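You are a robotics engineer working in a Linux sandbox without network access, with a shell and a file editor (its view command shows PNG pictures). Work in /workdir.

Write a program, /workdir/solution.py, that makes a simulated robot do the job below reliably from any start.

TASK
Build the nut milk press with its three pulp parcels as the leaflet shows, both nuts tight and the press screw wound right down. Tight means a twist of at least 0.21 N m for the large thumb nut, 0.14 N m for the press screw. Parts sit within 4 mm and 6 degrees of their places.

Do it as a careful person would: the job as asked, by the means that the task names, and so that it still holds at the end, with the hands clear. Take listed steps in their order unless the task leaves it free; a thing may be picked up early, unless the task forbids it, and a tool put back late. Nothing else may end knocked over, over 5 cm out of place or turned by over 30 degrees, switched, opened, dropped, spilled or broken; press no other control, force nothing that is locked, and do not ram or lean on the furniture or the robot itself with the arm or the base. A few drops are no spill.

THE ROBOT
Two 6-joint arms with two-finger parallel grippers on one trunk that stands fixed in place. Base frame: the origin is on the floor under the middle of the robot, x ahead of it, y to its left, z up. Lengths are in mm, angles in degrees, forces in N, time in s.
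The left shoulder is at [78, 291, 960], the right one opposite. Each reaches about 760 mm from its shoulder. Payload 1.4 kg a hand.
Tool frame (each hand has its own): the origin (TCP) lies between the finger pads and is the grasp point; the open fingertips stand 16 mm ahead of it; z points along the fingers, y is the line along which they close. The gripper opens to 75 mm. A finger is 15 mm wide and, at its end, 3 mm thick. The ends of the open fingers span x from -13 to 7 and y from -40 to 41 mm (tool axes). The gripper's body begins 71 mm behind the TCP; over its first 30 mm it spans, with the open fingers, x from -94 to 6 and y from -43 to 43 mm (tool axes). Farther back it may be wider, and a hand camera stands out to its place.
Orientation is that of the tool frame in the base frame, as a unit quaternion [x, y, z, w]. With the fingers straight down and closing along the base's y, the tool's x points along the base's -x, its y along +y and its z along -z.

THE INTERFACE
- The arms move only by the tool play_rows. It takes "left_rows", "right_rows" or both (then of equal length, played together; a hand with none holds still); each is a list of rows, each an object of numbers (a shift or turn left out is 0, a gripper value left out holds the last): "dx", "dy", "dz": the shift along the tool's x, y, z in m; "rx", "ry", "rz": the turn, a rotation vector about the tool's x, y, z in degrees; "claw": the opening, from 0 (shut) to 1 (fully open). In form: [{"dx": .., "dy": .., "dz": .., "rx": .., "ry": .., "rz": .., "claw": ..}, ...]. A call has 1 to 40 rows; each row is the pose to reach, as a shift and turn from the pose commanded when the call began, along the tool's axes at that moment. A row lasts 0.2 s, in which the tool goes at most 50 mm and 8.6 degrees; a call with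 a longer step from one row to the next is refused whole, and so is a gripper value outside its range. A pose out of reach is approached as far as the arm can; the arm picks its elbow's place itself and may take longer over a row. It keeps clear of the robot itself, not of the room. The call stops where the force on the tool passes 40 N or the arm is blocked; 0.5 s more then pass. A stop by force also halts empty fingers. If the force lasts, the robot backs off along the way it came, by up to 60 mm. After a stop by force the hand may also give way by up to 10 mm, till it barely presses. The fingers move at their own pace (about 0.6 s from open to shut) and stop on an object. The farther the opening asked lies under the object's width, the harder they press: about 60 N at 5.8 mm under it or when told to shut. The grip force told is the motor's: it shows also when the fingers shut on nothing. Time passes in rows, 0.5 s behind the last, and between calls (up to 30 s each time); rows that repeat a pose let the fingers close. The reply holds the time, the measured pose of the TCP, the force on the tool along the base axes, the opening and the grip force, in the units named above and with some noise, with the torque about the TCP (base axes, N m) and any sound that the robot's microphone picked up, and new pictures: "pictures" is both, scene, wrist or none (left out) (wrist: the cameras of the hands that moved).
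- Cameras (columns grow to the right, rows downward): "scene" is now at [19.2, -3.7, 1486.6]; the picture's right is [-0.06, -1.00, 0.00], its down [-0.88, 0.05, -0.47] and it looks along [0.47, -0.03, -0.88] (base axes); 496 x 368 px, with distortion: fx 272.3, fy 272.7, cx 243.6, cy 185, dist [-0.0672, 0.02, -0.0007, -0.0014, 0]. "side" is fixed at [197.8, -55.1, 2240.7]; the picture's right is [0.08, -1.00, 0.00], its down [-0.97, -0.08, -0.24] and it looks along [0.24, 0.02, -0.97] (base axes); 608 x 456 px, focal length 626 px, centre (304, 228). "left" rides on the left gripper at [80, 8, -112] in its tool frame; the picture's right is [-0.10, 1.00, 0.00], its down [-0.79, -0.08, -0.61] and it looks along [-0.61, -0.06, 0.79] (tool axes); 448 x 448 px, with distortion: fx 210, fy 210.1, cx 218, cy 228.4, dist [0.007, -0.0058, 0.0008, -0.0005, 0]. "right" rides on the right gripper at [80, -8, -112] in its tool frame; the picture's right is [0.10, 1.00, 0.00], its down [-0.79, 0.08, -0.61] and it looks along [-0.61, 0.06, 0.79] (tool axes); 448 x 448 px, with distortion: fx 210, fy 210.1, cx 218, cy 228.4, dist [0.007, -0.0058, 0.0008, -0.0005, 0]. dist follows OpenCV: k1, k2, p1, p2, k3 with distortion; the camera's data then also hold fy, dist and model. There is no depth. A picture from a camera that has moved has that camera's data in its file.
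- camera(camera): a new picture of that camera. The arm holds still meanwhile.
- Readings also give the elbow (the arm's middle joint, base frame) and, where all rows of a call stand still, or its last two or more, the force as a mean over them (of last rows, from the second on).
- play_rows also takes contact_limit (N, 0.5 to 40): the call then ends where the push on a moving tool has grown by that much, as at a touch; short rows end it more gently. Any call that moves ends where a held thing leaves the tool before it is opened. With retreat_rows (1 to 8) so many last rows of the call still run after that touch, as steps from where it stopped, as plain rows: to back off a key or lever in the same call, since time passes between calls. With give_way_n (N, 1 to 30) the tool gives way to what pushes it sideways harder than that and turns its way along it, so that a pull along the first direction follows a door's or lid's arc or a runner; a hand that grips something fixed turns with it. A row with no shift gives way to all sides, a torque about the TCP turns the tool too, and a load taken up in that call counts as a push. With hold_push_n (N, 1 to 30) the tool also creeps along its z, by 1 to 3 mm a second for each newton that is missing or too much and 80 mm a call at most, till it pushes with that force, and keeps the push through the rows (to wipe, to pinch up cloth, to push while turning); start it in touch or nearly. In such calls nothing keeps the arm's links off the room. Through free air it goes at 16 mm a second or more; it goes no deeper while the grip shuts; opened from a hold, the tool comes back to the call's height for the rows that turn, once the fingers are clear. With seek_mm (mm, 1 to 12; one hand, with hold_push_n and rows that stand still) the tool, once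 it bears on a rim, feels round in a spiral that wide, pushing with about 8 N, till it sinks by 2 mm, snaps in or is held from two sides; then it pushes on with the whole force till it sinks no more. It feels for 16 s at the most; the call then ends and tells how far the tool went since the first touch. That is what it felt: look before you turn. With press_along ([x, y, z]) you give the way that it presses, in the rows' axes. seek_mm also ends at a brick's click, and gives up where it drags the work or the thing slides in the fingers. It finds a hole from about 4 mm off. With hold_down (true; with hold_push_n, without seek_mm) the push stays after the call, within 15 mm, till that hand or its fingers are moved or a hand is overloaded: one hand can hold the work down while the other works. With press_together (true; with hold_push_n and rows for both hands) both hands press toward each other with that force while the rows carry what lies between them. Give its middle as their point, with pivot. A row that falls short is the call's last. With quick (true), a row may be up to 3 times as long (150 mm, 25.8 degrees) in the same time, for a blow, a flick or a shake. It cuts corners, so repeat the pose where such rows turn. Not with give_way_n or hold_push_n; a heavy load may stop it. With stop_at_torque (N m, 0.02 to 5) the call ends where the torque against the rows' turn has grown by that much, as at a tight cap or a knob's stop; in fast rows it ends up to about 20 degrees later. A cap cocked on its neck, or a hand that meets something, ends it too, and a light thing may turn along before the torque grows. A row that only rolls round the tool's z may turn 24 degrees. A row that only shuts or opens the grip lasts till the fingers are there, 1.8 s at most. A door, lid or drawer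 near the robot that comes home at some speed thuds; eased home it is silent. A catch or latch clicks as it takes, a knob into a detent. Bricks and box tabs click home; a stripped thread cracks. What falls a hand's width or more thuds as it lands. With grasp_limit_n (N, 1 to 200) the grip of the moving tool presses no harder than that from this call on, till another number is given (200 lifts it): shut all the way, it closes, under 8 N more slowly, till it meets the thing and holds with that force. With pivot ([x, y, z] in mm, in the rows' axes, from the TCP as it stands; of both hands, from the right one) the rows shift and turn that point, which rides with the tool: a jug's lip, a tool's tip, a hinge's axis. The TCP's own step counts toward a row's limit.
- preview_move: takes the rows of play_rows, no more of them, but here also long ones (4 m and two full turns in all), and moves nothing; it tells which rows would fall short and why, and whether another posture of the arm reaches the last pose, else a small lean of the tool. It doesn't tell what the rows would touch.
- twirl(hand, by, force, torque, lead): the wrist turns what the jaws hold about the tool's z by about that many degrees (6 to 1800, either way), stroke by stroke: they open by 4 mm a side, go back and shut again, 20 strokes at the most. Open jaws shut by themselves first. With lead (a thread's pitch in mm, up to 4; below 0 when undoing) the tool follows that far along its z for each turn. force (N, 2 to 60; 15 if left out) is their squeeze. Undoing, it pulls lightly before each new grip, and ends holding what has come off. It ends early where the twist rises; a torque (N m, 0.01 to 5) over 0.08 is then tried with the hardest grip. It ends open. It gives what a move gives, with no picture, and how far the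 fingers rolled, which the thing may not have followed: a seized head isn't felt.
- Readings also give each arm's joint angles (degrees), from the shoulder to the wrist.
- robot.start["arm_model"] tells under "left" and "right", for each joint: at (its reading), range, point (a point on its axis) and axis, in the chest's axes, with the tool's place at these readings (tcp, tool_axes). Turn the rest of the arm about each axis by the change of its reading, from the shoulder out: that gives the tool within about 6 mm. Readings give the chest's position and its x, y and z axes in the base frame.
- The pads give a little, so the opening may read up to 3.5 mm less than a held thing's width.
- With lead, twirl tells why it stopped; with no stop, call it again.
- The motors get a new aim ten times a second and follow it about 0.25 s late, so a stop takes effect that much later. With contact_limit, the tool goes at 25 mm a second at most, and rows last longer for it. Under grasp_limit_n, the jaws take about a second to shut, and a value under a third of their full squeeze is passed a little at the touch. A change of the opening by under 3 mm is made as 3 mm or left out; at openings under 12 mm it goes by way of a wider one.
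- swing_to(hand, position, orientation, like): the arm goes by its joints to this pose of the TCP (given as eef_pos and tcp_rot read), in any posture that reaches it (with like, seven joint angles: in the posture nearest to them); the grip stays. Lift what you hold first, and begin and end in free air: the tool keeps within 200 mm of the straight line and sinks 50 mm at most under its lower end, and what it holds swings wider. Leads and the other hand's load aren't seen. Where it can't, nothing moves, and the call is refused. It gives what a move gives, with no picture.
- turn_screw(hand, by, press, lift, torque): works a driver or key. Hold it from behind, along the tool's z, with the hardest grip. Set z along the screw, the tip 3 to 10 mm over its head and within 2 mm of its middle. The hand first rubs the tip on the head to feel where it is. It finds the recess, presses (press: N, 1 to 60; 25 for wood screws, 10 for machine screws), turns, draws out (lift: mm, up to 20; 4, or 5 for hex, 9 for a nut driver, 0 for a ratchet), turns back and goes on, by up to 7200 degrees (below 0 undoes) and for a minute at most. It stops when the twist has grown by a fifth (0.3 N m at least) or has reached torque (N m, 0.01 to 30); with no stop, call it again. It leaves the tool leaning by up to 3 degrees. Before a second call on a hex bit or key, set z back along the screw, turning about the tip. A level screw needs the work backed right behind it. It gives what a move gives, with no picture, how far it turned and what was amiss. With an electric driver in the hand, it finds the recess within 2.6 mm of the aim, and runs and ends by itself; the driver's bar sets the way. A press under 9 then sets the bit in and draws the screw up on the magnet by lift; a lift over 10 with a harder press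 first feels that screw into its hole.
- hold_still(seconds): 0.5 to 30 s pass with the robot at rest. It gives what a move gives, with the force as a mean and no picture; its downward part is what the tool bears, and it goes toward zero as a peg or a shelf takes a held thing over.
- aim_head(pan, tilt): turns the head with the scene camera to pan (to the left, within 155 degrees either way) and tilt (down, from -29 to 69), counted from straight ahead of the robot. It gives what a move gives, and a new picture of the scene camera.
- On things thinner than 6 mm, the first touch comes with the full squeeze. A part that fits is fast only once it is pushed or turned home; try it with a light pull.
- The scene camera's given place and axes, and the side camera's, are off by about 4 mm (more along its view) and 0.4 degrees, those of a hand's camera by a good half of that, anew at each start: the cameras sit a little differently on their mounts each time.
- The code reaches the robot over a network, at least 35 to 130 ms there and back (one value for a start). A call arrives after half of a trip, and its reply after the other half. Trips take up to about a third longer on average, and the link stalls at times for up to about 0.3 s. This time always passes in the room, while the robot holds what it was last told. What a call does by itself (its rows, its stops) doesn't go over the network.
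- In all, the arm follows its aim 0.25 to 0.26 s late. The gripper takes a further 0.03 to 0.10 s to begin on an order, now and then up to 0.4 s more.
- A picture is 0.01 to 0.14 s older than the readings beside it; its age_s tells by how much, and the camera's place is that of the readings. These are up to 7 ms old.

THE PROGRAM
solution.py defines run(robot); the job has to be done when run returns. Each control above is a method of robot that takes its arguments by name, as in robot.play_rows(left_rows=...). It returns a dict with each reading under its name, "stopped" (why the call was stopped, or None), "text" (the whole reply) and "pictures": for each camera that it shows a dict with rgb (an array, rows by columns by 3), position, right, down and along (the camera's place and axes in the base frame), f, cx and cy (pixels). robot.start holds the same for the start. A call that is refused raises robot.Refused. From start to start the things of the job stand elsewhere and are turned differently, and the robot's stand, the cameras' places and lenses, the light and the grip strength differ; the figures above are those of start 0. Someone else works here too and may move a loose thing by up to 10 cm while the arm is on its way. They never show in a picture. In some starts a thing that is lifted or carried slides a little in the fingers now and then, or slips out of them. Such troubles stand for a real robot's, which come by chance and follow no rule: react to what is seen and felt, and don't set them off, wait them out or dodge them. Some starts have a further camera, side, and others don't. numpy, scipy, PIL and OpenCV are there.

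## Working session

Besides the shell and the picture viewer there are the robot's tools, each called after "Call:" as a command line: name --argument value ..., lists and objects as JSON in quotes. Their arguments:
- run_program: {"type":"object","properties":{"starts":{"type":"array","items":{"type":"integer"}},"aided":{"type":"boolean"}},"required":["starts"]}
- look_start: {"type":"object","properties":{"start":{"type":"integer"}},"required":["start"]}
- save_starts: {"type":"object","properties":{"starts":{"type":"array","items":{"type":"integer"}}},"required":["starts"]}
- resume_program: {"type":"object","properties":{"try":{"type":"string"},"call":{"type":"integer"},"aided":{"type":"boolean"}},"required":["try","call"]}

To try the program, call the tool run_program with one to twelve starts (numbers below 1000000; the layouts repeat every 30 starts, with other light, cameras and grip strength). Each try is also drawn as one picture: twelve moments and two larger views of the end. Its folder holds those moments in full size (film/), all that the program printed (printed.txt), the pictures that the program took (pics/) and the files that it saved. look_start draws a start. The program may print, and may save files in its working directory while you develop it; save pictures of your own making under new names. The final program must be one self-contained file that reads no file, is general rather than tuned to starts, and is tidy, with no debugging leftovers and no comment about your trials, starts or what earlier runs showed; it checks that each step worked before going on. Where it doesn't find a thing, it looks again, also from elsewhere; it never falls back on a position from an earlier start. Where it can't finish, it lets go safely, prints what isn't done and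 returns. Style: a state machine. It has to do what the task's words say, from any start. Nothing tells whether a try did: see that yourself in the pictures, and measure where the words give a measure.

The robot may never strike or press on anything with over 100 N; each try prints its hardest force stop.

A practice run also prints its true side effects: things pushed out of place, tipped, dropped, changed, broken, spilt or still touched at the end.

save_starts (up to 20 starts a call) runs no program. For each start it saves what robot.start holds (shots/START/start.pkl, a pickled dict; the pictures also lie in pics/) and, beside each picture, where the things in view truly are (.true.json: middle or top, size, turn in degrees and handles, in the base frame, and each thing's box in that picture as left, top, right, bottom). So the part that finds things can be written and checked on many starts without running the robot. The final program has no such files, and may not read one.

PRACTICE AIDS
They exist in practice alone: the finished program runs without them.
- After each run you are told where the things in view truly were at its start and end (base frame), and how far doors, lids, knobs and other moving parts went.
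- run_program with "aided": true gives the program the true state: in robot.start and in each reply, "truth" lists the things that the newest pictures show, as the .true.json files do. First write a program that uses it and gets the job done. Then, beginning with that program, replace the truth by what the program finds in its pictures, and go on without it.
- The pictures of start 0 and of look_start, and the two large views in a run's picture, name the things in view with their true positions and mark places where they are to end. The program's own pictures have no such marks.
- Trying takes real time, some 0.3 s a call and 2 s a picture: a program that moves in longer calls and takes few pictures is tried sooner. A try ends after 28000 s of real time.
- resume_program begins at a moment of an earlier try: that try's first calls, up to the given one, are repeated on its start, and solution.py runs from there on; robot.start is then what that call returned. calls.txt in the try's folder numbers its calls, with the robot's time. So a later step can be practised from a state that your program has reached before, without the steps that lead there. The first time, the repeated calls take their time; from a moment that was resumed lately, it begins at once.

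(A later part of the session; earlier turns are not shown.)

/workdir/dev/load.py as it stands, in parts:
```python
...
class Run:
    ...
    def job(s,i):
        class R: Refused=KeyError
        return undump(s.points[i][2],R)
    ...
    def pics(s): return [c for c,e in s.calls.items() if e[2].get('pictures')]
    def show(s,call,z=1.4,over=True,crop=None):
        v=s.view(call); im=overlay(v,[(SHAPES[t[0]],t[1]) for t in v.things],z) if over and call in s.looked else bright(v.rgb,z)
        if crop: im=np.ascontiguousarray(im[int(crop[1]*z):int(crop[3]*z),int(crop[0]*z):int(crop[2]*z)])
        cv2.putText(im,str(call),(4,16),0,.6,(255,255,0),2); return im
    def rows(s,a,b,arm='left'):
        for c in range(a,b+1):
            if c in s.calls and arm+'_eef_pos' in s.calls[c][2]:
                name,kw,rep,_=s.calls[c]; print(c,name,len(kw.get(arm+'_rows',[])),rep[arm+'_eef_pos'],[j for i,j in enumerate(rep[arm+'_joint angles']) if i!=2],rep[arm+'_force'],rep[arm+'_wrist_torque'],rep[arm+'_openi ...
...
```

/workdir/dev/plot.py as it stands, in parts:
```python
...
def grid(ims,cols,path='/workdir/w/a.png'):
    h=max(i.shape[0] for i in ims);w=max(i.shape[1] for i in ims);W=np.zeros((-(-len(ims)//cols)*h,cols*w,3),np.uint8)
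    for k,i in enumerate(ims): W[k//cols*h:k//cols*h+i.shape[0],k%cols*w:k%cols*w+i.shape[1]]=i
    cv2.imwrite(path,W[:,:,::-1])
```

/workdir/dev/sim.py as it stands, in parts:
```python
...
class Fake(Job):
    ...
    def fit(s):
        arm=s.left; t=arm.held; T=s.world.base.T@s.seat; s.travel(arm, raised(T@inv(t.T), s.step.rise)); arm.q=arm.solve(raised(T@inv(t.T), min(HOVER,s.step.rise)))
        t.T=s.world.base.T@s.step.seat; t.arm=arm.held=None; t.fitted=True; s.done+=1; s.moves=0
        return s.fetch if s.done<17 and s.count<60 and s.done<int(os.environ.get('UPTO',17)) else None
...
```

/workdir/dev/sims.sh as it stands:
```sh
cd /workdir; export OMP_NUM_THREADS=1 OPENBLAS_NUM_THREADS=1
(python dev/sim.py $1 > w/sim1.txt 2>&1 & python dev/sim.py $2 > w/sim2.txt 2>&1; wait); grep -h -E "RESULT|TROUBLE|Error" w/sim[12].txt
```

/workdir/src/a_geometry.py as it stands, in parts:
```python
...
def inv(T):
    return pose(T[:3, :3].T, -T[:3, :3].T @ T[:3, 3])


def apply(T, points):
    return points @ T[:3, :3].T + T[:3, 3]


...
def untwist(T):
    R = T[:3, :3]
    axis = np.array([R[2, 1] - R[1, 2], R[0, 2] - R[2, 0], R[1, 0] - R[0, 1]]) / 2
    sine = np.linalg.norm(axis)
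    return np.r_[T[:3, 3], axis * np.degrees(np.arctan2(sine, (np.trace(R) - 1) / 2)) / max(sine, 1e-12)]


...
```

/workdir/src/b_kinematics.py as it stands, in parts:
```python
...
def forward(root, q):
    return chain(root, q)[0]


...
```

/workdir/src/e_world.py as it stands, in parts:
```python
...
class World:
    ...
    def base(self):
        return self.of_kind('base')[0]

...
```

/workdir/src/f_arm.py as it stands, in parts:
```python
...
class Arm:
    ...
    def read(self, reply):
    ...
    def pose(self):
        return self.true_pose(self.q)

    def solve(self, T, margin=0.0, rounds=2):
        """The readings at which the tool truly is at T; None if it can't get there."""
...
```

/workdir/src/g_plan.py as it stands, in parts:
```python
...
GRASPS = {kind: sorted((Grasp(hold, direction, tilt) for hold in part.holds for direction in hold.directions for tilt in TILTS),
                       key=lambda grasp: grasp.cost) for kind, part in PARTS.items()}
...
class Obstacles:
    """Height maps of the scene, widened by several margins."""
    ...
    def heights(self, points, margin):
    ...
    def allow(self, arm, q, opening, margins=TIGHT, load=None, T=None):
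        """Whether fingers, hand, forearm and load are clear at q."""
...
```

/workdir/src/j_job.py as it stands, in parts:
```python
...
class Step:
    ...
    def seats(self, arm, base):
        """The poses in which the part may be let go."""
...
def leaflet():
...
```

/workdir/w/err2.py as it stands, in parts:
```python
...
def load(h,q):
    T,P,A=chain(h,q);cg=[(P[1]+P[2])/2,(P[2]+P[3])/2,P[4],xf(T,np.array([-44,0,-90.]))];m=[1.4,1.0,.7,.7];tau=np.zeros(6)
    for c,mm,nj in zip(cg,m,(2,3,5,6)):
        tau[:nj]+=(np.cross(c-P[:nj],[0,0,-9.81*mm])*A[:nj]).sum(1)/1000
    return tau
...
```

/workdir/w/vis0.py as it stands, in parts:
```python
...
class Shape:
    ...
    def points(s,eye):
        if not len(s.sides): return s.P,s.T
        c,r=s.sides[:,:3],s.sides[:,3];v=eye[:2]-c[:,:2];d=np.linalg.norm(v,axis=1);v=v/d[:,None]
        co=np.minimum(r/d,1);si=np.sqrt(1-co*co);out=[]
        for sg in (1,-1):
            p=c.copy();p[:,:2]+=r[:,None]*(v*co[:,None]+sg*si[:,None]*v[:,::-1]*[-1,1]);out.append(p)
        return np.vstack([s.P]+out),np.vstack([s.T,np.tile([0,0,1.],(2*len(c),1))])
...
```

```bash
cd /workdir; for s in 31 34; do d=$(ls -d runs/018*$s*); grep -n "stroke\|stop\|tight\|landed\| end\|Trouble\|~" $d/trace.txt | cut -c1-210 | sed -n '1,75p'; echo; done | head -120
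```

```text
134:   landed call 300 0.84 [ 0.3 -0.8  9.1] 1.70 lag [-0.1 -0.2 -0.  -0.1 -0.1 -0. ] F [1.5, 1.1, -0.4] [-0.04, 0.01, -0.01] 28.60 27.30
135:   stroke 0 call 301 0.84 [-0.3 -0.1  6.7] 1.24 lag [-0.5 -1.6  1.1 -1.3 -1.1  1.7] F [5.3, 2.6, 3.2] [0.12, -0.22, 0.08] 28.60 27.20
139:   stroke 1 call 315 0.83 [ 1.4 -0.5  8.9] 3.94 lag [-0.4 -1.8  1.  -1.2 -1.1  1.2] F [6.9, 2.5, 2.0] [0.15, 0.04, 0.09] 28.80 15.50
143:   stroke 2 call 329 0.83 [ 1.6 -0.5  8. ] 3.72 lag [-0.6 -1.6  0.9 -1.  -1.1  1.2] F [4.6, 2.3, 3.0] [0.11, -0.14, 0.1] 28.80 14.70
147:   stroke 3 call 342 0.81 [ 1.8 -0.6  7. ] 3.73 lag [-0.6 -1.7  0.9 -1.1 -1.2  1.3] F [4.7, 3.3, 1.8] [0.02, -0.04, 0.1] 29.00 8.80
151:   stroke 4 call 356 0.82 [ 1.  -1.5  6.1] 3.32 lag [-0.6 -1.5  0.9 -1.  -1.1  1.5] F [5.3, 3.3, 3.2] [0.03, -0.13, 0.08] 28.80 14.20
155:   stroke 5 call 369 0.83 [ 1.1 -1.1  5.4] 3.23 lag [-0.6 -1.5  0.6 -0.8 -1.1  1.2] F [6.1, 2.9, 1.8] [0.12, -0.08, 0.08] 28.80 14.40
159:   stroke 6 call 381 0.83 [ 0.5 -0.4  4.3] 2.13 lag [-0.7 -1.6  0.6 -0.8 -1.   0.8] F [5.7, 3.8, 2.1] [-0.01, 0.11, 0.1] 28.80 14.80
163:   stroke 7 call 393 0.82 [ 0.3 -0.8  2.8] 2.15 lag [-0.7 -1.7  1.  -1.1 -1.   1.2] F [5.8, 3.4, 1.6] [-0.01, -0.03, 0.08] 28.80 14.80
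167:   stroke 8 call 406 0.81 [ 0.9 -1.   3.3] 2.43 lag [-0.7 -1.9  1.  -1.2 -1.   1. ] F [6.5, 4.2, 1.3] [0.04, -0.01, 0.06] 29.00 13.30
171:   stroke 9 call 422 0.80 [-0.3 -0.7  2.6] 2.28 lag [-0.5 -1.7  0.9 -1.1 -1.1  1.2] F [5.9, 2.9, 1.3] [0.07, -0.03, 0.07] 28.80 13.70
175:   stroke 10 call 435 0.81 [-0.3 -0.5  0.5] 1.07 lag [-0.6 -1.5  0.9 -1.1 -0.7  1. ] F [6.8, 2.5, 2.2] [0.08, 0.03, 0.08] 28.80 14.60
179:     ~ 447 {"left joints allow a turn about the tool's z of": [30.0, -210.0], 'stopped in row 29 (left hand)': 'the torque grew by the amount asked; the commanded pose is now the measured one'}
180:   stop the left arm was stopped: stopped in row 29 (left hand): the torque grew by the amount asked; the commanded pose is now the measured one [21.  19.5 86.2 73.8  2.1 83. ]
181:   stroke 11 call 447 0.81 [ 0.2 -0.6 -1.3] 1.59 lag [0. 0. 0. 0. 0. 0.] F [0.6, -0.8, 0.0] [0.01, 0.08, 0.0] 28.80 15.70
183:     tight 1.5 q5 83.1 call 452 0.83 [-0.3 -0.7 -1. ] 1.03 lag [-0.1 -0.4 -0.  -0.2  0.2  1.3] F [-1.6, 0.0, -1.1] [0.03, -0.02, 0.13] 28.60 33.00
184:     tight 2.5 q5 83.8 call 453 0.83 [-0.4 -0.9 -1. ] 0.99 lag [-0.1 -0.3 -0.1 -0.2  0.2  1.7] F [-1.4, -0.4, -1.0] [0.16, -0.28, 0.17] 28.60 32.90
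185:     tight 3.0 q5 84.8 call 454 0.83 [-0.3 -0.9 -1. ] 0.83 lag [-0.1 -0.3 -0.1 -0.3  0.2  1.9] F [-1.2, -0.5, -1.1] [0.13, -0.37, 0.15] 28.60 33.50
186:     tight 3.0 q5 85.8 call 455 0.83 [-0.2 -0.8 -1. ] 0.69 lag [-0.1 -0.3 -0.1 -0.3  0.2  1.9] F [-1.3, 0.6, -1.4] [0.19, -0.32, 0.16] 28.50 33.40
187:     end call 461 0.86 [ 1.1 -0.1  2.3] 2.12 lag [-0.1 -0.1  0.   0.1  0.  -0.1] F [0.5, 0.7, -0.5] [0.02, 0.0, 0.0] 55.50 0.10
215:   landed call 522 0.84 [-0.3  0.   8.3] 2.04 lag [ 0.  -0.3  0.1 -0.2 -0.1 -0. ] F [0.3, 0.7, 0.3] [-0.04, 0.0, -0.05] 28.60 25.80
216:   stroke 0 call 523 0.84 [-2.7 -1.3  7. ] 1.07 lag [-0.3 -1.7  1.2 -1.2 -1.1  1.6] F [5.5, -0.7, 1.5] [0.05, -0.14, 0.07] 28.60 25.60
220:   stroke 1 call 535 0.79 [-4.  -2.2  4. ] 6.26 lag [-0.4 -1.4  0.8 -0.9 -1.   0.8] F [8.1, -1.0, 3.0] [0.13, 0.23, 0.11] 28.80 14.90
224:   stroke 2 call 548 0.83 [-1.5 -2.3  5. ] 5.71 lag [-0.4 -1.8  1.  -1.  -0.9  1.4] F [6.0, -0.4, 2.6] [0.11, -0.18, 0.1] 28.60 15.70
228:   stroke 3 call 561 0.83 [-3.5 -2.4  3.3] 5.60 lag [-0.4 -1.8  1.2 -1.2 -1.   1.7] F [5.4, 0.7, 2.3] [0.05, -0.18, 0.07] 28.80 14.50
232:   stroke 4 call 577 0.79 [-0.5 -1.6  5.6] 2.84 lag [-0.4 -1.4  0.9 -1.1 -1.   0.9] F [8.0, -0.7, 3.0] [0.12, 0.2, 0.11] 28.80 15.80
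236:   stroke 5 call 593 0.84 [-3.2 -2.8  3. ] 6.96 lag [-0.4 -1.8  1.1 -1.1 -1.   1.2] F [7.8, -1.0, 2.2] [0.02, 0.04, 0.05] 28.80 14.30
240:   stroke 6 call 606 0.83 [-1.6 -2.3  2.7] 4.07 lag [-0.4 -2.   1.2 -1.2 -1.2  1.4] F [6.5, -0.5, 1.8] [0.08, -0.17, 0.04] 29.00 9.30
244:   stroke 7 call 620 0.81 [-3.  -2.6 -0.1] 7.52 lag [-0.4 -1.6  0.9 -0.9 -1.   1.3] F [5.8, -0.8, 1.0] [0.04, -0.27, 0.11] 28.80 15.20
248:   stroke 8 call 633 0.84 [-2.  -2.1  0.7] 5.51 lag [-0.5 -1.6  1.  -1.  -0.9  1. ] F [8.2, -0.4, 2.5] [0.07, 0.13, 0.07] 28.80 13.30
252:   stroke 9 call 645 0.81 [-1.2 -2.4  0.3] 5.06 lag [-0.5 -1.8  0.7 -0.7 -1.2  0.9] F [7.2, -0.6, 2.3] [0.08, -0.02, 0.1] 28.80 14.60
256:   stroke 10 call 657 0.78 [-2.2 -2.  -0.6] 6.11 lag [-0.4 -1.7  0.9 -1.1 -1.2  0.8] F [8.0, -1.7, 3.0] [0.18, 0.22, 0.14] 28.60 15.40
260:   stroke 11 call 669 0.84 [-1.4 -2.4 -0.4] 5.41 lag [-0.5 -1.7  0.8 -0.8 -1.1  1.6] F [6.5, -0.2, 2.7] [-0.01, 0.0, 0.15] 28.60 15.80
262:     end call 677 0.86 [0.6 0.7 1.3] 3.09 lag [-0.  -0.3  0.3 -0.1  0.  -0.1] F [0.1, 0.8, -0.8] [-0.01, -0.01, -0.04] 55.70 0.10
280:   landed call 703 0.85 [-0.6  1.4 13.9] 1.67 lag [ 0.  -0.3  0.  -0.2 -0.1 -0.1] F [-1.0, -0.4, -0.7] [0.04, 0.03, 0.0] 46.70 26.20
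281:   stroke 0 call 704 0.85 [ 1.4 -0.5 11.6] 2.05 lag [-0.4 -1.8  0.8 -1.  -1.   1.2] F [5.8, 0.8, 2.0] [0.21, -0.18, 0.06] 46.70 26.50
285:   stroke 1 call 718 0.84 [-0.5  0.9  9.5] 0.81 lag [-0.5 -1.8  0.8 -1.1 -1.1  1.5] F [6.3, 0.9, 1.4] [0.16, -0.16, 0.09] 47.20 9.60
289:   stroke 2 call 730 0.85 [0.6 1.1 8.5] 1.44 lag [-0.5 -2.   0.9 -1.2 -1.5  1.2] F [6.1, 1.5, 0.5] [0.17, -0.13, 0.08] 47.20 11.00
293:   stroke 3 call 743 0.85 [-1.   0.8  7.1] 0.64 lag [-0.4 -1.6  0.7 -1.  -0.9  0.5] F [8.9, 1.7, 1.2] [0.08, 0.24, 0.12] 47.00 9.90
297:   stroke 4 call 756 0.85 [0.4 1.4 5.8] 1.53 lag [-0.5 -1.8  0.9 -1.2 -1.2  1.2] F [6.5, 1.3, 1.8] [0.14, -0.06, 0.08] 47.20 11.50
301:   stroke 5 call 768 0.85 [0.5 0.4 3.8] 0.95 lag [-0.5 -1.9  1.  -1.2 -1.4  1.7] F [5.1, 1.8, 1.7] [0.12, -0.2, 0.08] 47.20 11.00
305:   stroke 6 call 780 0.85 [0.7 1.  2.7] 1.39 lag [-0.4 -1.9  1.  -1.3 -1.4  1.5] F [4.3, 1.6, 0.8] [0.17, -0.24, 0.05] 47.40 11.20
309:     ~ 793 {"left joints allow a turn about the tool's z of": [40.0, -200.0], 'stopped in row 27 (left hand)': 'the torque grew by the amount asked; the commanded pose is now the measured one'}
310:   stop the left arm was stopped: stopped in row 27 (left hand): the torque grew by the amount asked; the commanded pose is now the measured one [ 5.1 19.1 85.3 75.9  2.6 76.7]
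311:   stroke 7 call 793 0.84 [1.1 1.7 0.5] 1.41 lag [0. 0. 0. 0. 0. 0.] F [-1.1, 0.4, 0.2] [0.0, 0.03, -0.15] 47.40 9.90
313:     tight 1.5 q5 76.7 call 798 0.83 [ 0.8  1.3 -0.1] 0.66 lag [ 0.  -0.3 -0.1 -0.   0.2  1.3] F [-0.8, 1.1, 0.9] [-0.02, -0.02, -0.08] 46.70 37.00
314:     tight 2.5 q5 76.8 call 799 0.83 [ 0.7  1.2 -0.1] 0.66 lag [ 0.  -0.2 -0.1 -0.   0.2  2.3] F [0.1, 0.4, 0.1] [-0.05, 0.03, 0.06] 46.70 36.30
315:     tight 3.0 q5 76.9 call 800 0.83 [ 0.7  1.2 -0.1] 0.66 lag [ 0.  -0.3 -0.1 -0.   0.2  2.8] F [-0.9, 0.5, 0.5] [0.01, -0.01, 0.18] 46.70 36.50
316:     tight 3.0 q5 76.9 call 801 0.83 [ 0.7  1.2 -0.1] 0.67 lag [ 0.  -0.2 -0.1 -0.   0.2  2.9] F [0.1, -0.5, 0.3] [-0.01, 0.02, 0.16] 46.70 36.20
317:     end call 807 0.85 [ 0.6  1.3 -0.5] 0.45 lag [ 0.  -0.1 -0.   0.1  0.   0.4] F [-2.1, -0.6, -0.5] [0.0, -0.03, -0.03] 68.80 0.10

126:Trouble: the collar does not sit
177:   landed call 387 0.79 [ 0.1 -0.3  9.8] 1.51 lag [ 0.1 -0.  -0.2  0.1 -0.1 -0. ] F [-1.3, -0.8, -1.8] [0.01, 0.03, 0.01] 28.80 28.10
178:   stroke 0 call 388 0.79 [-0.9 -1.3  7. ] 0.44 lag [-0.5 -2.1  1.  -1.1  1.2  1.8] F [5.7, 1.8, 1.3] [0.08, -0.29, 0.08] 28.80 27.90
182:   stroke 1 call 403 0.84 [ 1.4 -2.1  7.7] 2.73 lag [-0.4 -1.6  1.  -1.   1.1  1.5] F [4.5, 2.0, 2.7] [0.0, -0.19, 0.08] 29.10 12.90
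186:   stroke 2 call 415 0.84 [ 1.7 -1.1  7.4] 2.83 lag [-0.4 -1.7  0.9 -0.9  1.   1.4] F [5.9, 2.6, 2.4] [-0.05, -0.07, 0.08] 29.10 13.60
190:   stroke 3 call 428 0.83 [ 1.2 -1.9  5.9] 2.93 lag [-0.4 -1.6  0.9 -0.9  1.1  1.6] F [4.4, 1.8, 2.4] [-0.06, -0.18, 0.09] 29.10 13.40
194:   stroke 4 call 441 0.84 [ 1.  -2.1  5.8] 2.55 lag [-0.5 -1.5  0.7 -0.7  1.3  1.5] F [6.2, 3.3, 2.1] [-0.1, -0.07, 0.08] 29.10 13.70
198:   stroke 5 call 454 0.83 [ 1.3 -1.6  4.8] 2.39 lag [-0.5 -1.7  0.8 -1.   1.   1.2] F [6.7, 3.4, 2.2] [-0.03, -0.04, 0.09] 29.10 13.60
202:   stroke 6 call 466 0.82 [ 1.4 -1.3  4. ] 2.46 lag [-0.6 -1.6  0.7 -0.9  1.3  1.5] F [5.2, 2.7, 2.3] [0.04, -0.17, 0.09] 29.40 12.60
206:   stroke 7 call 479 0.83 [ 2.4 -1.4  4. ] 3.02 lag [-0.5 -1.7  0.9 -1.1  1.2  1.4] F [6.1, 1.0, 2.1] [0.04, -0.21, 0.06] 29.40 13.30
210:   stroke 8 call 491 0.84 [ 1.4 -1.8  3.3] 2.68 lag [-0.6 -1.8  0.9 -1.   1.3  1.6] F [5.1, 3.0, 2.1] [0.01, -0.23, 0.06] 29.40 13.50
214:   stroke 9 call 503 0.83 [ 2.  -1.5  2. ] 2.52 lag [-0.6 -1.6  0.8 -1.   1.   1.4] F [5.5, 1.6, 1.5] [0.06, -0.14, 0.12] 29.40 12.70
218:   stroke 10 call 518 0.83 [ 0.6 -1.7  1.6] 1.61 lag [-0.6 -1.6  0.9 -1.   1.4  1. ] F [7.0, 2.5, 2.5] [-0.04, -0.07, 0.11] 29.40 13.70
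222:   stroke 11 call 531 0.82 [ 1.4 -1.6  0.9] 2.18 lag [-0.5 -1.6  0.9 -1.   1.   1.3] F [6.5, 1.6, 2.4] [-0.02, -0.01, 0.09] 29.40 13.40
224:     end call 539 0.81 [ 0.3 -1.2  1.9] 4.95 lag [ 0.2 -0.  -0.2  0.4  0.  -0. ] F [0.5, -0.7, -0.6] [0.03, -0.05, 0.02] 56.40 0.10
252:   landed call 593 0.81 [ 0.1  0.4 10. ] 1.48 lag [ 0.2 -0.1 -0.1 -0.  -0.1 -0. ] F [-0.2, -0.5, -0.9] [-0.01, 0.01, 0.01] 28.80 28.70
253:   stroke 0 call 594 0.81 [-1.5 -0.6  7. ] 0.54 lag [-0.1 -1.6  0.7 -1.1  1.1  1.4] F [6.5, -1.9, 3.3] [0.01, -0.14, 0.13] 28.80 27.90
257:   stroke 1 call 608 0.83 [ 1.1 -1.9  9.5] 4.03 lag [-0.6 -1.3  0.8 -1.  -0.6  0.9] F [7.9, 0.8, 3.4] [0.02, 0.23, 0.07] 28.80 11.90
261:   stroke 2 call 620 0.82 [ 0.1 -1.3  6.7] 2.08 lag [-0.5 -1.8  1.1 -1.3 -0.5  1.3] F [6.8, -1.0, 3.1] [0.11, 0.01, 0.05] 28.80 11.60
265:   stroke 3 call 633 0.82 [ 0.7 -1.9  7.4] 3.41 lag [-0.4 -1.5  0.8 -1.  -0.5  0.8] F [8.0, -0.9, 3.0] [0.08, 0.16, 0.12] 28.80 13.70
269:   stroke 4 call 646 0.81 [ 0.9 -1.1  6. ] 2.92 lag [-0.5 -1.8  1.  -1.  -0.6  1.4] F [7.0, -0.3, 1.9] [0.0, -0.11, 0.08] 28.80 11.80
273:   stroke 5 call 658 0.81 [ 0.6 -1.1  4.7] 2.34 lag [-0.5 -1.7  1.1 -1.2 -0.7  1. ] F [8.4, -0.4, 2.8] [0.07, 0.08, 0.11] 28.80 12.90
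277:   stroke 6 call 670 0.82 [ 1.  -2.   5.4] 3.42 lag [-0.5 -1.7  0.8 -0.8 -0.6  1.3] F [5.1, 0.5, 1.7] [0.04, -0.18, 0.06] 28.80 13.70
281:   stroke 7 call 683 0.83 [-0.3 -1.6  2.6] 2.34 lag [-0.5 -1.5  1.  -1.1 -0.7  1.7] F [5.2, -0.2, 3.0] [0.0, -0.2, 0.12] 28.80 13.60
285:   stroke 8 call 697 0.81 [-0.2 -0.5  1.4] 2.36 lag [-0.4 -1.7  1.2 -1.3  0.2  1.4] F [6.1, -1.6, 2.2] [0.0, -0.08, 0.07] 28.80 12.40
289:   stroke 9 call 709 0.81 [ 0.2 -2.3  2.5] 3.77 lag [-0.5 -1.8  0.9 -1.1  1.1  1.3] F [7.7, -0.6, 1.6] [-0.05, -0.08, 0.08] 28.80 13.70
293:   stroke 10 call 721 0.81 [-0.  -2.1  1.7] 4.22 lag [-0.3 -1.5  0.6 -0.7  1.4  1.2] F [7.5, -0.2, 1.9] [-0.04, -0.04, 0.11] 28.80 13.10
297:   stroke 11 call 733 0.83 [-0.8 -2.3  0.6] 4.27 lag [-0.3 -1.5  0.7 -0.8  1.2  1.5] F [7.8, -0.4, 2.6] [-0.08, 0.02, 0.1] 28.80 11.40
299:     end call 741 0.85 [0.7 0.4 1.7] 2.44 lag [ 0.1 -0.1  0.1  0.1  0.  -0.1] F [1.4, 0.4, 1.2] [0.01, -0.05, -0.01] 55.80 0.20
317:   landed call 764 0.81 [-0.   0.1 14.2] 1.16 lag [ 0.1 -0.4 -0.1  0.  -0.1 -0. ] F [0.2, 0.5, -0.3] [-0.01, -0.04, 0.02] 46.80 30.20
318:   stroke 0 call 765 0.81 [-0.1 -0.6 11. ] 0.79 lag [-0.6 -1.4  0.8 -1.2 -0.6  0.8] F [7.9, 1.8, 3.9] [-0.09, 0.37, 0.07] 46.80 29.90
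322:   stroke 1 call 777 0.82 [-0.  -0.5  9.8] 0.26 lag [-0.7 -1.6  0.7 -1.1 -0.9  0.9] F [7.5, 1.0, 3.5] [0.1, 0.23, 0.1] 47.40 11.70
326:   stroke 2 call 789 0.82 [-0.7 -0.4  7.6] 0.35 lag [-0.8 -1.8  0.9 -1.2 -1.   1.1] F [7.3, 1.6, 2.9] [-0.02, -0.01, 0.08] 47.40 9.80
330:   stroke 3 call 802 0.81 [-0.3 -0.1  5.9] 0.30 lag [-0.8 -1.6  0.9 -1.3 -0.9  0.8] F [7.4, 2.7, 2.8] [-0.02, 0.13, 0.08] 47.40 9.40
334:   stroke 4 call 815 0.82 [-0.8 -0.5  4.7] 0.88 lag [-0.8 -1.5  0.7 -1.1 -0.9  0.7] F [7.3, 1.3, 3.1] [0.03, 0.15, 0.07] 47.40 9.40
338:   stroke 5 call 828 0.82 [ 0.2 -1.1  3.6] 0.99 lag [-0.7 -1.3  0.6 -1.1 -0.8  0.9] F [7.6, 1.4, 2.3] [0.02, 0.25, 0.11] 47.10 13.90
342:   stroke 6 call 840 0.83 [-0.4 -1.   1.8] 0.94 lag [-0.8 -1.8  1.  -1.4 -0.9  1.4] F [6.9, 2.0, 3.1] [-0.04, -0.02, 0.11] 47.10 10.40
346:   stroke 7 call 853 0.84 [-0.1 -0.9  0.5] 1.03 lag [-0.7 -1.7  0.9 -1.1 -0.8  1.8] F [8.1, 1.2, 3.4] [0.02, 0.3, 0.29] 47.10 15.10
350:     ~ 865 {"left joints allow a turn about the tool's z of": [210.0, -30.0], 'stopped in row 3 (left hand)': 'the torque grew by the amount asked; the commanded pose is now the measured one'}
351:   stop the left arm was stopped: stopped in row 3 (left hand): the torque grew by the amount asked; the commanded pose is now the measured one [ 20.5  17.8  86.3  71.5   1.8 -78.6]
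352:   stroke 8 call 865 0.81 [ 1.1  0.  -0.1] 1.24 lag [0. 0. 0. 0. 0. 0.] F [2.9, 3.0, 2.4] [-0.05, -0.18, -0.3] 47.40 11.40
354:     tight 1.5 q5 -78.9 call 870 0.81 [ 0.8  0.4 -0.4] 1.20 lag [ 0.1 -0.3 -0.3  0.1 -0.1  1.4] F [4.3, 1.2, 1.3] [-0.04, -0.04, -0.28] 46.80 38.60
355:     tight 2.5 q5 -78.8 call 871 0.81 [ 0.8  0.5 -0.3] 1.20 lag [ 0.1 -0.3 -0.3  0.2 -0.1  2.4] F [3.5, 1.4, 0.5] [-0.03, -0.01, -0.09] 46.80 38.20
356:     tight 3.0 q5 -78.7 call 872 0.81 [ 0.8  0.3 -0.5] 1.16 lag [ 0.1 -0.3 -0.3  0.2 -0.1  2.9] F [4.3, 1.3, 1.3] [-0.02, 0.01, -0.02] 46.80 38.80
357:     tight 3.0 q5 -78.7 call 873 0.81 [ 0.8  0.3 -0.5] 1.16 lag [ 0.1 -0.3 -0.3  0.2 -0.1  3. ] F [4.4, 0.6, 2.0] [-0.05, 0.01, 0.04] 46.80 38.40
358:     end call 879 0.82 [0.2 0.2 0.4] 1.03 lag [ 0.1 -0.2 -0.2  0.3  0.   1.6] F [5.0, 2.2, 2.9] [0.05, 0.02, -0.05] 68.70 0.20
```

```bash
cd /workdir; cat > w/t.py <<'E'
exec(open('/workdir/dev/load.py').read())
r=Run('018_start36')
r.rows(318,345,'right')
for c in range(320,332):
    if c in r.sent: print(c, r.sent[c][0], r.sent[c][1][-1], r.sent[c][2], r.sent[c][5])
J=r.job(22); print(J.right.errors, J.right.pose[:3,3])
J=r.job(21); print(J.right.errors, J.right.pose[:3,3])
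J=r.job(24); print(J.right.errors, J.right.pose[:3,3])
print(r.pics())
grid([r.show(c) for c in r.pics() if 305<c<332],3)
E
python w/t.py
```

```text
318 play_rows 6 [489.7, -241.2, 792.6] [8.9, 63.8, 51.5, 71.2, 90.5, -8.7] [-1.1, 1.0, -3.7] [0.05, -0.07, -0.02] 20.3 26.6 
319 play_rows 1 [489.8, -241.0, 792.6] [8.9, 63.7, 51.7, 71.1, 90.5, -8.7] [-2.5, -0.1, -0.2] [-0.01, 0.0, -0.01] 20.3 26.5 
321 play_rows 12 [373.1, 51.3, 783.8] [43.6, 81.6, 18.1, 89.7, 89.1, 55.5] [2.6, 2.8, -2.2] [-0.12, 0.05, 0.09] 20.3 26.4 
322 play_rows 1 [375.5, 52.0, 780.1] [43.4, 81.4, 19.3, 88.3, 89.2, 55.6] [-1.5, -1.1, -1.0] [-0.08, 0.1, -0.02] 20.3 26.7 
324 play_rows 5 [381.9, 57.5, 777.7] [43.4, 72.6, 36.6, 75.3, 89.3, 55.7] [-4.4, -4.2, 1.0] [0.11, 0.0, 0.12] 20.3 26.3 
325 play_rows 8 [369.6, 45.6, 770.5] [43.4, 73.8, 36.7, 78.4, 89.3, 55.8] [-8.9, -9.0, 5.5] [-0.04, 0.08, 0.02] 20.3 26.9 
326 play_rows 1 [369.2, 45.3, 761.2] [43.3, 73.6, 39.3, 75.7, 89.1, 55.7] [-5.2, -4.4, -1.9] [0.08, -0.08, 0.01] 20.3 26.2 
327 play_rows 1 [370.1, 46.4, 764.9] [43.3, 74.2, 37.2, 77.3, 89.1, 55.7] [-4.3, -3.4, -1.8] [0.06, -0.08, -0.01] 44.5 0.0 
328 play_rows 1 [370.1, 46.4, 765.0] [43.3, 74.2, 37.2, 77.3, 89.1, 55.7] [-4.3, -3.0, -1.3] [0.05, -0.08, -0.02] 44.5 0.1 
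329 play_rows 5 [368.4, 45.5, 766.9] [43.4, 74.6, 36.2, 78.6, 89.1, 55.7] [0.1, -1.2, -3.3] [0.08, -0.06, -0.01] 44.5 0.0 
330 play_rows 5 [367.6, 44.0, 786.2] [43.4, 73.7, 33.6, 82.5, 89.1, 55.6] [0.7, -0.3, -3.3] [0.09, -0.08, -0.03] 44.5 0.2 
332 play_rows 0 [367.7, 44.1, 786.7] [43.4, 73.6, 33.6, 82.5, 89.1, 55.6] [0.5, 0.2, -3.4] [0.01, -0.08, 0.02] 44.5 0.1 
333 swing_to 0 [367.9, 44.0, 786.9] [43.4, 73.6, 33.6, 82.5, 89.1, 55.6] [0.3, 0.7, -3.2] [0.06, -0.09, -0.03] 44.5 0.1 
334 play_rows 2 [368.1, 43.7, 786.8] [43.3, 73.5, 33.9, 82.3, 89.2, 55.7] [-3.0, -3.2, -0.9] [0.03, -0.02, 0.01] 44.5 0.0 
335 play_rows 6 [360.3, 36.9, 796.9] [43.4, 71.5, 36.1, 84.0, 89.2, 55.6] [1.2, 0.3, -3.5] [0.08, -0.08, 0.01] 44.5 0.0 
336 play_rows 6 [353.9, 29.8, 810.4] [43.3, 67.6, 41.0, 83.7, 89.2, 55.3] [5.4, 5.9, -1.7] [0.0, -0.13, -0.08] 44.5 0.0 
337 swing_to 0 [353.5, 30.7, 810.4] [43.4, 67.8, 40.7, 83.8, 89.2, 55.4] [1.4, 1.2, 0.4] [-0.02, -0.01, 0.0] 44.5 0.1 
338 play_rows 24 [116.8, -529.9, 1030.5] [-75.0, -7.8, 99.4, 76.7, 91.6, 0.1] [2.1, -4.0, 2.7] [-0.04, 0.0, -0.09] 75.0 0.1 
339 aim_head 0 [116.7, -529.7, 1030.3] [-75.0, -7.8, 99.5, 76.7, 91.6, 0.1] [2.8, -4.9, 3.1] [-0.02, -0.01, -0.1] 75.0 0.1 
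340 aim_head 0 [116.1, -529.1, 1030.2] [-75.1, -7.9, 99.6, 76.7, 91.6, 0.1] [2.8, -4.2, 3.0] [-0.04, 0.01, -0.1] 75.0 0.1 
341 aim_head 0 [115.9, -528.8, 1030.0] [-75.1, -7.9, 99.7, 76.7, 91.6, 0.1] [1.7, -4.4, 1.6] [-0.07, 0.01, -0.06] 75.0 0.1 
342 aim_head 0 [115.8, -528.4, 1029.6] [-75.2, -8.0, 99.7, 76.7, 91.6, 0.0] [1.9, -3.5, 1.7] [-0.08, -0.02, -0.07] 75.0 0.0 
343 play_rows 0 [115.5, -528.0, 1029.4] [-75.2, -8.0, 99.8, 76.7, 91.5, 0.0] [1.9, -3.0, 2.1] [-0.06, -0.01, -0.06] 75.0 0.1 
345 play_rows 0 [115.5, -527.9, 1029.3] [-75.2, -8.0, 99.9, 76.7, 91.5, 0.0] [1.6, -3.2, 1.7] [-0.04, 0.0, -0.06] 75.0 0.1 
321 right [43.68 76.76 25.17 84.94  1.89 56.47] [43.45 81.62 18.11 89.69  0.83 55.5 ] follow<travel
322 right [43.37 81.4  18.1  89.46  0.87 55.44] [43.45 81.39 19.28 88.27  0.83 55.61] relax<inspect
324 right [43.37 73.57 35.69 74.85 -0.49 56.61] [43.45 72.62 36.6  75.28  0.76 55.7 ] follow<put
325 right [43.37 76.96 35.02 73.21 -0.49 56.61] [43.45 73.84 36.71 78.38  0.75 55.8 ] follow<put
326 right [43.37 73.79 36.63 78.13  0.74 55.76] [43.44 73.6  39.31 75.71  0.86 55.7 ] relax<release
327 right [43.37 73.79 36.63 78.13  0.74 55.76] [43.44 74.23 37.2  77.28  0.87 55.71] grip<release
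328 right [43.37 73.79 36.63 78.13  0.74 55.76] [43.44 74.22 37.2  77.28  0.87 55.7 ] grip<release
329 right [43.37 72.21 35.4  79.57  0.74 55.76] [43.44 74.59 36.18 78.58  0.87 55.7 ] follow<release
330 right [43.37 71.89 32.13 83.81  0.74 55.76] [43.44 73.74 33.6  82.48  0.87 55.6 ] follow<release
[-27.85  -5.38   6.    -0.27  -0.08   0.12   0.26  -0.28   0.08  -5.8    0.43   2.77   0.     0.05   0.01   0.34   0.64   0.    -0.8    0.41   0.16   0.09  -0.74   0.04   1.78  -5.01   1.88  -0.49
  -0.3    0.24] [350.98  54.42 780.6 ]
[-27.54  -5.15   3.64  -0.25  -0.04   0.12   0.25  -0.64  -0.18  -5.44   0.4    2.78   0.     0.07   0.     0.29   0.68   0.    -1.15   0.38   0.51   0.11  -0.61   0.02   0.01   0.01   0.01  -0.
   0.    -0.  ] [ 103.56 -547.76 1039.44]
[-27.85  -5.38   6.    -0.27  -0.08   0.12   0.26  -0.28   0.08  -5.8    0.43   2.77   0.     0.05   0.01   0.34   0.64   0.    -0.8    0.41   0.16   0.09  -0.74   0.04   1.78  -5.01   1.88  -0.49
  -0.3    0.24] [  96.   -557.08 1037.13]
[5, 7, 9, 11, 13, 15, 17, 20, 22, 24, 26, 28, 30, 32, 40, 43, 51, 53, 61, 65, 70, 72, 80, 84, 89, 91, 99, 103, 107, 111, 115, 120, 122, 130, 134, 138, 142, 147, 149, 155, 156, 157, 158, 160, 162, 164, 166, 168, 170, 173, 175, 177, 179, 181, 183, 186, 188, 190, 192, 194, 196, 199, 201, 203, 205, 207, 209, 212, 224, 227, 230, 240, 252, 257, 262, 269, 271, 280, 283, 286, 291, 298, 305, 308, 320, 323, 331, 339, 340, 341, 342, 344, 346, 348, 350, 352, 354, 357, 363, 364, 365, 366, 368, 370, 372, 374, 376, 378, 381, 387, 388, 389, 390, 392, 394, 396, 398, 400, 402, 405]
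```

```bash
cd /workdir; d=$(ls -d runs/018*40*); grep -n "Trouble" $d/trace.txt | head -3; grep -B12 -m1 "no grasp" $d/trace.txt | cut -c1-200; cat > w/t.py <<'E'
exec(open('/workdir/dev/load.py').read())
r=Run('018_start40')
i=[k for k,p in enumerate(r.points) if p[1]=='recover'][0]-1
print(i,r.points[i][:2])
J=r.job(i); arm=J.left; base=J.world.base
for t in J.world.press: print(t.kind, untwist(inv(base.T)@t.T))
print(base.T, J.world.wall)
step=leaflet()[13]
ob=Obstacles(J.world)
g=GRASPS['collar'][0]
for T in step.seats(arm,base.T)[::2]:
    U=T@g.T; q=arm.solve(U,1.5)
    if q is None: print('unreach'); continue
    half=ob.FINGER+(0,16,0); P=apply(U,np.vstack([half,half*(1,-1,1)]))
    a=(P[:,2]-ob.heights(P,2)); P2=apply(U,np.vstack([ob.PALM,apply(arm.mount,ob.CAMERA)])); b=P2[:,2]-ob.heights(P2,4)
    print(q, a.min(), apply(inv(base.T),P[a.argmin()]), b.min(), ob.allow(arm,q,32,T=U))
E
python w/t.py
```

```text
92:Trouble: no grasp for setting the collar in
97:Trouble: no grasp for setting the collar in
102:Trouble: no grasp for setting the collar in
   hover 0.74 0.83 [-2.3  0.1  4.4  0.1  0.2  0.2]
     align [2.3 2.  1.7 0.4 0.4]
   hover 0.75 0.84 [-0.3 -0.2  5.   0.  -0.3  0.2]
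     align [0.4]
   lowered [-0.9 -0.2 -9.8  0.2  2.   0.2] proud -9.46
   down [ 0.7 -0.2  1.3 -0.  -0.6  0.1]
   seen 0.80 [-0.2 -0.2  1.3 -0.1 -0.8  0.1]
[15] check step 1 call 221 t 369 real 492
   left 0.86 [-0.3 -0.5 -0.1] 3.01
   level 0.86 [-0.1 -0.1  0. ] 0
[16] advance step 1 call 223 t 370 real 496
[17] fetch step 2 call 223 t 370 real 496
Trouble: no grasp for setting the collar in
17 (223, 'fetch')
base [0. 0. 0. 0. 0. 0.]
bar [  0.83  28.38 179.16   0.63  -0.1  179.71]
collar [ -97.1    27.92  192.02   -0.07   -0.03 -104.88]
[[ -0.33  -0.95   0.   427.76]
 [  0.95  -0.33   0.   393.71]
 [  0.     0.     1.   739.94]
 [  0.     0.     0.     1.  ]] 844.0
[ 36.33  17.92  90.16  67.64  -0.56 -69.95] -1.0144322031626416 [ 89.8   9.2 193. ] 64.49783199194303 False
[ 36.54  12.91  96.6   66.03  -0.55 -99.73] -1.013513708047185 [ 98.76  10.54 193.  ] 64.49800645060895 False
unreach
unreach
unreach
unreach
[22.08 14.25 95.19 66.42 -0.13 95.8 ] -1.0143595280825366 [ 92.7   9.2 193. ] 64.4978433830214 False
[22.77 19.2  88.71 68.1  -0.17 66.49] -1.0139191134229577 [102.68   9.57 193.  ] 64.49813368035359 False
[25.   23.21 83.12 69.77 -0.24 38.71] -1.010966471537131 [111.13  14.88 193.  ] 64.4939114171442 False
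[28.11 25.32 80.03 70.75 -0.34 11.83] -1.0072350304379825 [ 78.2  23.7 193. ] 64.49795186276162 False
[ 31.47  24.98  80.44  70.6   -0.44 -14.81] -1.0116747416964245 [ 82.87  14.88 193.  ] 64.49816885859377 False
[ 34.42  22.29  84.22  69.38  -0.52 -41.85] -1.0142036033201975 [ 91.32   9.57 193.  ] 64.49380216475652 False
```

```bash
cd /workdir; ls w/world_*.pkl | wc -l; sed -i 's/T=s.world.base.T@s.seat;/T=s.seat();/' dev/sim.py; time bash dev/sims.sh "$(seq -s' ' 0 14)" "$(seq -s' ' 15 29)"; grep -h -E "=====|grip \['|DRAG" w/sim[12].txt | tr '\n' ' ' | sed 's/=====/\n/g' | cut -c1-250
```

```text
13
FileNotFoundError: [Errno 2] No such file or directory: '/workdir/w/world_0.pkl'
FileNotFoundError: [Errno 2] No such file or directory: '/workdir/w/world_15.pkl'
real	0m0.526s
user	0m0.738s
sys	0m0.143s
```

```bash
cd /workdir; ls w/world_*.pkl; grep -l "world_" dev/*.py w/*.py; L=$(ls w/world_*.pkl | sed 's/[^0-9]//g' | tr '\n' ' '); A=$(echo $L | cut -d' ' -f1-7); B=$(echo $L | cut -d' ' -f8-); time bash dev/sims.sh "$A" "$B"; grep -h -E "=====|grip \['|DRAG" w/sim[12].txt | tr '\n' ' ' | sed 's/=====/\n/g' | cut -c1-250
```

```text
w/world_2.pkl
w/world_33.pkl
w/world_35.pkl
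w/world_38.pkl
w/world_39.pkl
w/world_40.pkl
w/world_45.pkl
w/world_46.pkl
w/world_47.pkl
w/world_48.pkl
w/world_50.pkl
w/world_55.pkl
w/world_57.pkl
dev/sim.py
dev/t_x.py
w/cache.py
w/dbg.py
RESULT 2 done 17 actions 28 time 23
RESULT 33 done 17 actions 34 time 29
RESULT 35 done 17 actions 30 time 39
RESULT 38 done 17 actions 33 time 37
RESULT 39 done 17 actions 29 time 41
RESULT 40 done 17 actions 29 time 24
TROUBLE no grasp for setting the screw in
RESULT 45 done 16 actions 36 time 56
RESULT 46 done 17 actions 27 time 27
RESULT 47 done 17 actions 28 time 39
TROUBLE no way to take the board
RESULT 48 done 9 actions 18 time 28
RESULT 50 done 17 actions 32 time 37
RESULT 55 done 17 actions 31 time 37
RESULT 57 done 17 actions 34 time 26

 2 []     DRAG short rack left 46.0 [-79.95  41.34   0.  ] 
 33 []     DRAG collar right 54.0 [-89.3  -11.24   0.  ] 
 35 []     DRAG short rack right 54.0 [-88.14 -18.21   0.  ] 
 38 [] 
 39 [] 
 40 [] 
 45 []     DRAG rack left 30.0 [-85.53 -28.     0.  ] 
 46 []     DRAG short rack right 30.0 [-88.72 -15.15   0.  ] 
 47 [] 
 48 [] 
 50 []     DRAG short rack right 38.0 [-89.97   2.4    0.  ] 
 55 []     DRAG short rack right 41.99999999999997 [-89.82  -5.68   0.  ] 
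 57 []     DRAG short rack right 46.0 [-89.9   -4.22   0.  ] 
real	4m9.364s
user	6m56.578s
sys	0m5.803s
```

```bash
cd /workdir; cat > w/t.py <<'E'
exec(open('/workdir/dev/load.py').read())
for nm in ('018_start36','018_start31','018_start40'):
  r=Run(nm); s=r.log[0][2]; print(s['chest position'], s['chest axes'])
  for name,side in (('left',1),('right',-1)):
    root=np.array([60.,300*side,960]); M=[]
    for c,e in r.calls.items():
        rep=e[2]
        if name+'_eef_pos' in rep:
            a=rep[name+'_joint angles']; q=np.array([-side*a[0],a[1],a[3],a[4],side*(a[5]-90),-side*a[6]])
            M.append(rep[name+'_eef_pos']-forward(root,q)[:3,3])
    M=np.array(M); print(nm,name,M.mean(0),M.std(0),np.abs(M).max(0))
r=Run('018_start36')
for c in range(305,322):
    if c in r.sent and r.sent[c][0]=='right': print(c, r.sent[c][1][-1], r.sent[c][1][-1]-r.sent[c][2], r.sent[c][5])
print(r.sent[321][1]); print(r.calls[321][2]['text'][:600])
E
python w/t.py
```

```text
[-0.2, -0.1, 960.0] [[1.0, -0.0004, 0.0], [0.0004, 1.0, 0.0], [0.0, 0.0, 1.0]]
018_start36 left [-0.    0.02 -0.  ] [0.22 0.24 0.26] [0.69 0.63 0.72]
018_start36 right [-0.02  0.02 -0.02] [0.18 0.2  0.19] [0.46 0.51 0.61]
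[0.1, 0.1, 959.8] [[1.0, -0.0004, 0.0], [0.0004, 1.0, 0.0], [0.0, 0.0, 1.0]]
018_start31 left [ 0.02  0.01 -0.  ] [0.21 0.23 0.24] [0.61 0.8  0.71]
018_start31 right [0.06 0.03 0.02] [0.18 0.2  0.21] [0.62 0.55 0.5 ]
[0.2, -0.0, 960.0] [[1.0, -0.0004, 0.0], [0.0004, 1.0, 0.0], [0.0, 0.0, 1.0]]
018_start40 left [-0.   -0.01 -0.  ] [0.21 0.26 0.26] [0.6  0.64 0.91]
018_start40 right [0.06 0.03 0.03] [0.15 0.17 0.18] [0.38 0.44 0.56]
307 [ 9.21 63.73 51.21 70.66  1.08 -9.64] [ 0.25  1.2   0.4  -1.64 -1.06 -0.84] follow<travel
309 [ 9.21 66.79 53.38 66.96 -1.6  -7.83] [ 0.21  1.27  1.21 -1.4  -1.36  0.77] follow<pick
310 [ 8.81 65.46 52.65 67.66 -0.42 -8.66] [-0.19 -0.14  0.55 -0.25  0.03  0.04] pulse<trim
311 [ 8.81 65.46 52.65 67.69 -0.46 -8.76] [-0.19 -0.06  0.34 -0.12 -0.01 -0.06] pulse<trim
312 [ 8.81 65.46 52.65 67.66 -0.46 -8.76] [-0.19 -0.12  0.28 -0.33 -0.01 -0.06] pulse<trim
313 [ 8.81 68.   54.15 64.99 -0.46 -8.76] [-0.18  1.94  0.28 -0.81 -0.   -0.06] follow<pick
314 [ 8.82 66.67 53.29 65.8  -0.47 -8.77] [-0.11 -0.03 -0.2  -0.19 -0.01 -0.07] pulse<trim
315 [ 8.87 66.65 53.42 65.77 -0.47 -8.76] [-0.06 -0.05 -0.08 -0.22 -0.01 -0.06] relax<pick
316 [ 8.87 66.65 53.42 65.77 -0.47 -8.76] [-0.04  0.05 -0.27 -0.11 -0.02 -0.06] grip<pick
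317 [ 8.87 66.65 53.42 65.77 -0.47 -8.76] [-0.04  0.05 -0.27 -0.11 -0.02 -0.06] grip<pick
318 [ 8.87 61.82 49.99 72.65 -0.47 -8.76] [-0.04 -1.95 -1.51  1.43 -0.01 -0.06] follow<pick
319 [ 8.86 63.66 51.4  71.08 -0.48 -8.76] [-0.06 -0.02 -0.26  0.01 -0.02 -0.06] relax<inspect
321 [43.68 76.76 25.17 84.94  1.89 56.47] [ 0.22 -4.86  7.06 -4.75  1.05  0.97] follow<travel
[[10.88 65.42 49.55 72.34 -0.48 -4.96]
 [14.71 66.75 46.7  73.82  0.93  2.23]
 [18.53 68.06 43.87 75.29  1.07  9.36]
 [22.32 69.38 41.05 76.74  1.21 16.47]
 [26.1  70.68 38.24 78.2   1.34 23.54]
 [29.87 71.99 35.44 79.65  1.48 30.61]
 [33.64 73.29 32.63 81.09  1.62 37.68]
 [37.42 74.6  29.82 82.54  1.75 44.75]
 [41.21 75.91 27.01 84.    1.89 51.84]
 [43.11 76.56 25.59 84.72  1.89 55.4 ]
 [43.68 76.76 25.17 84.94  1.89 56.47]
 [43.68 76.76 25.17 84.94  1.89 56.47]]
clock: 554.6
left_eef_pos: [118.5, 523.3, 1030.3]
left_tcp_rot: [-0.61, 0.787, 0.056, 0.071]
left_force: [-0.3, 3.5, 2.1]
left_wrist_torque: [-0.1, -0.04, -0.11]
left_opening: 74.9
left_gripper_force: 0.0
left_joint angles: [-75.3, -7.9, 0.0, 99.5, 77.9, 90.2, 0.3]
left_elbow: [56.1, 284.0, 1222.1]
right_eef_pos: [373.1, 51.3, 783.8]
right_tcp_rot: [0.104, 0.991, -0.058, -0.059]
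right_force: [2.6, 2.8, -2.2]
right_wrist_torque: [-0.12, 0.05, 0.09]
right_opening: 20.3
right_gripper_force: 26.4
right_joint angles: [43.6, 81.6, 0.0, 18.1, 89.7, 89.1, 55.5]
right_elbow: [264.0, -106.0, 998.1]
righ
```

```bash
cd /workdir; cat > w/t.py <<'E'
exec(open('/workdir/dev/load.py').read())
r=Run('018_start36')
for c in (320,323,331): print(c,[(t[0],round(t[2],2)) for t in r.looked[c][6] if t[2]])
for c in range(321,331):
    if c in r.sent: print(c, r.sent[c][3][:3,3], r.sent[c][4] is not None and r.sent[c][4][:3,3])
grid([r.show(c,1.2) for c in (320,323,331)],3)
E
python w/t.py
```

```text
320 [('parcel', np.float64(0.84)), ('parcel', np.float64(0.86)), ('parcel', np.float64(0.84)), ('short rack', np.float64(0.84)), ('collar', np.float64(0.81))]
323 [('parcel', np.float64(0.51)), ('parcel', np.float64(0.28)), ('board', np.float64(0.32)), ('base', np.float64(0.34)), ('sieve', np.float64(0.22)), ('collar', np.float64(0.76)), ('screw', np.float64(0.29)), ('holder', np.float64(0.22))]
331 [('parcel', np.float64(0.75)), ('board', np.float64(0.85)), ('base', np.float64(0.79)), ('sieve', np.float64(0.39)), ('collar', np.float64(0.84)), ('screw', np.float64(0.44)), ('holder', np.float64(0.79))]
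321 [359.24  64.85 780.17] [359.09  64.06 763.09]
322 [360.75  66.34 776.71] [360.69  65.64 759.63]
324 [368.42  72.6  776.2 ] [369.37  72.71 759.24]
325 [355.94  60.59 767.13] [355.95  59.8  750.16]
326 [355.39  60.3  757.89] False
327 [356.4   61.31 761.55] False
328 [356.4   61.31 761.64] False
329 [355.08  60.05 763.24] False
330 [353.98  59.05 782.37] False
```

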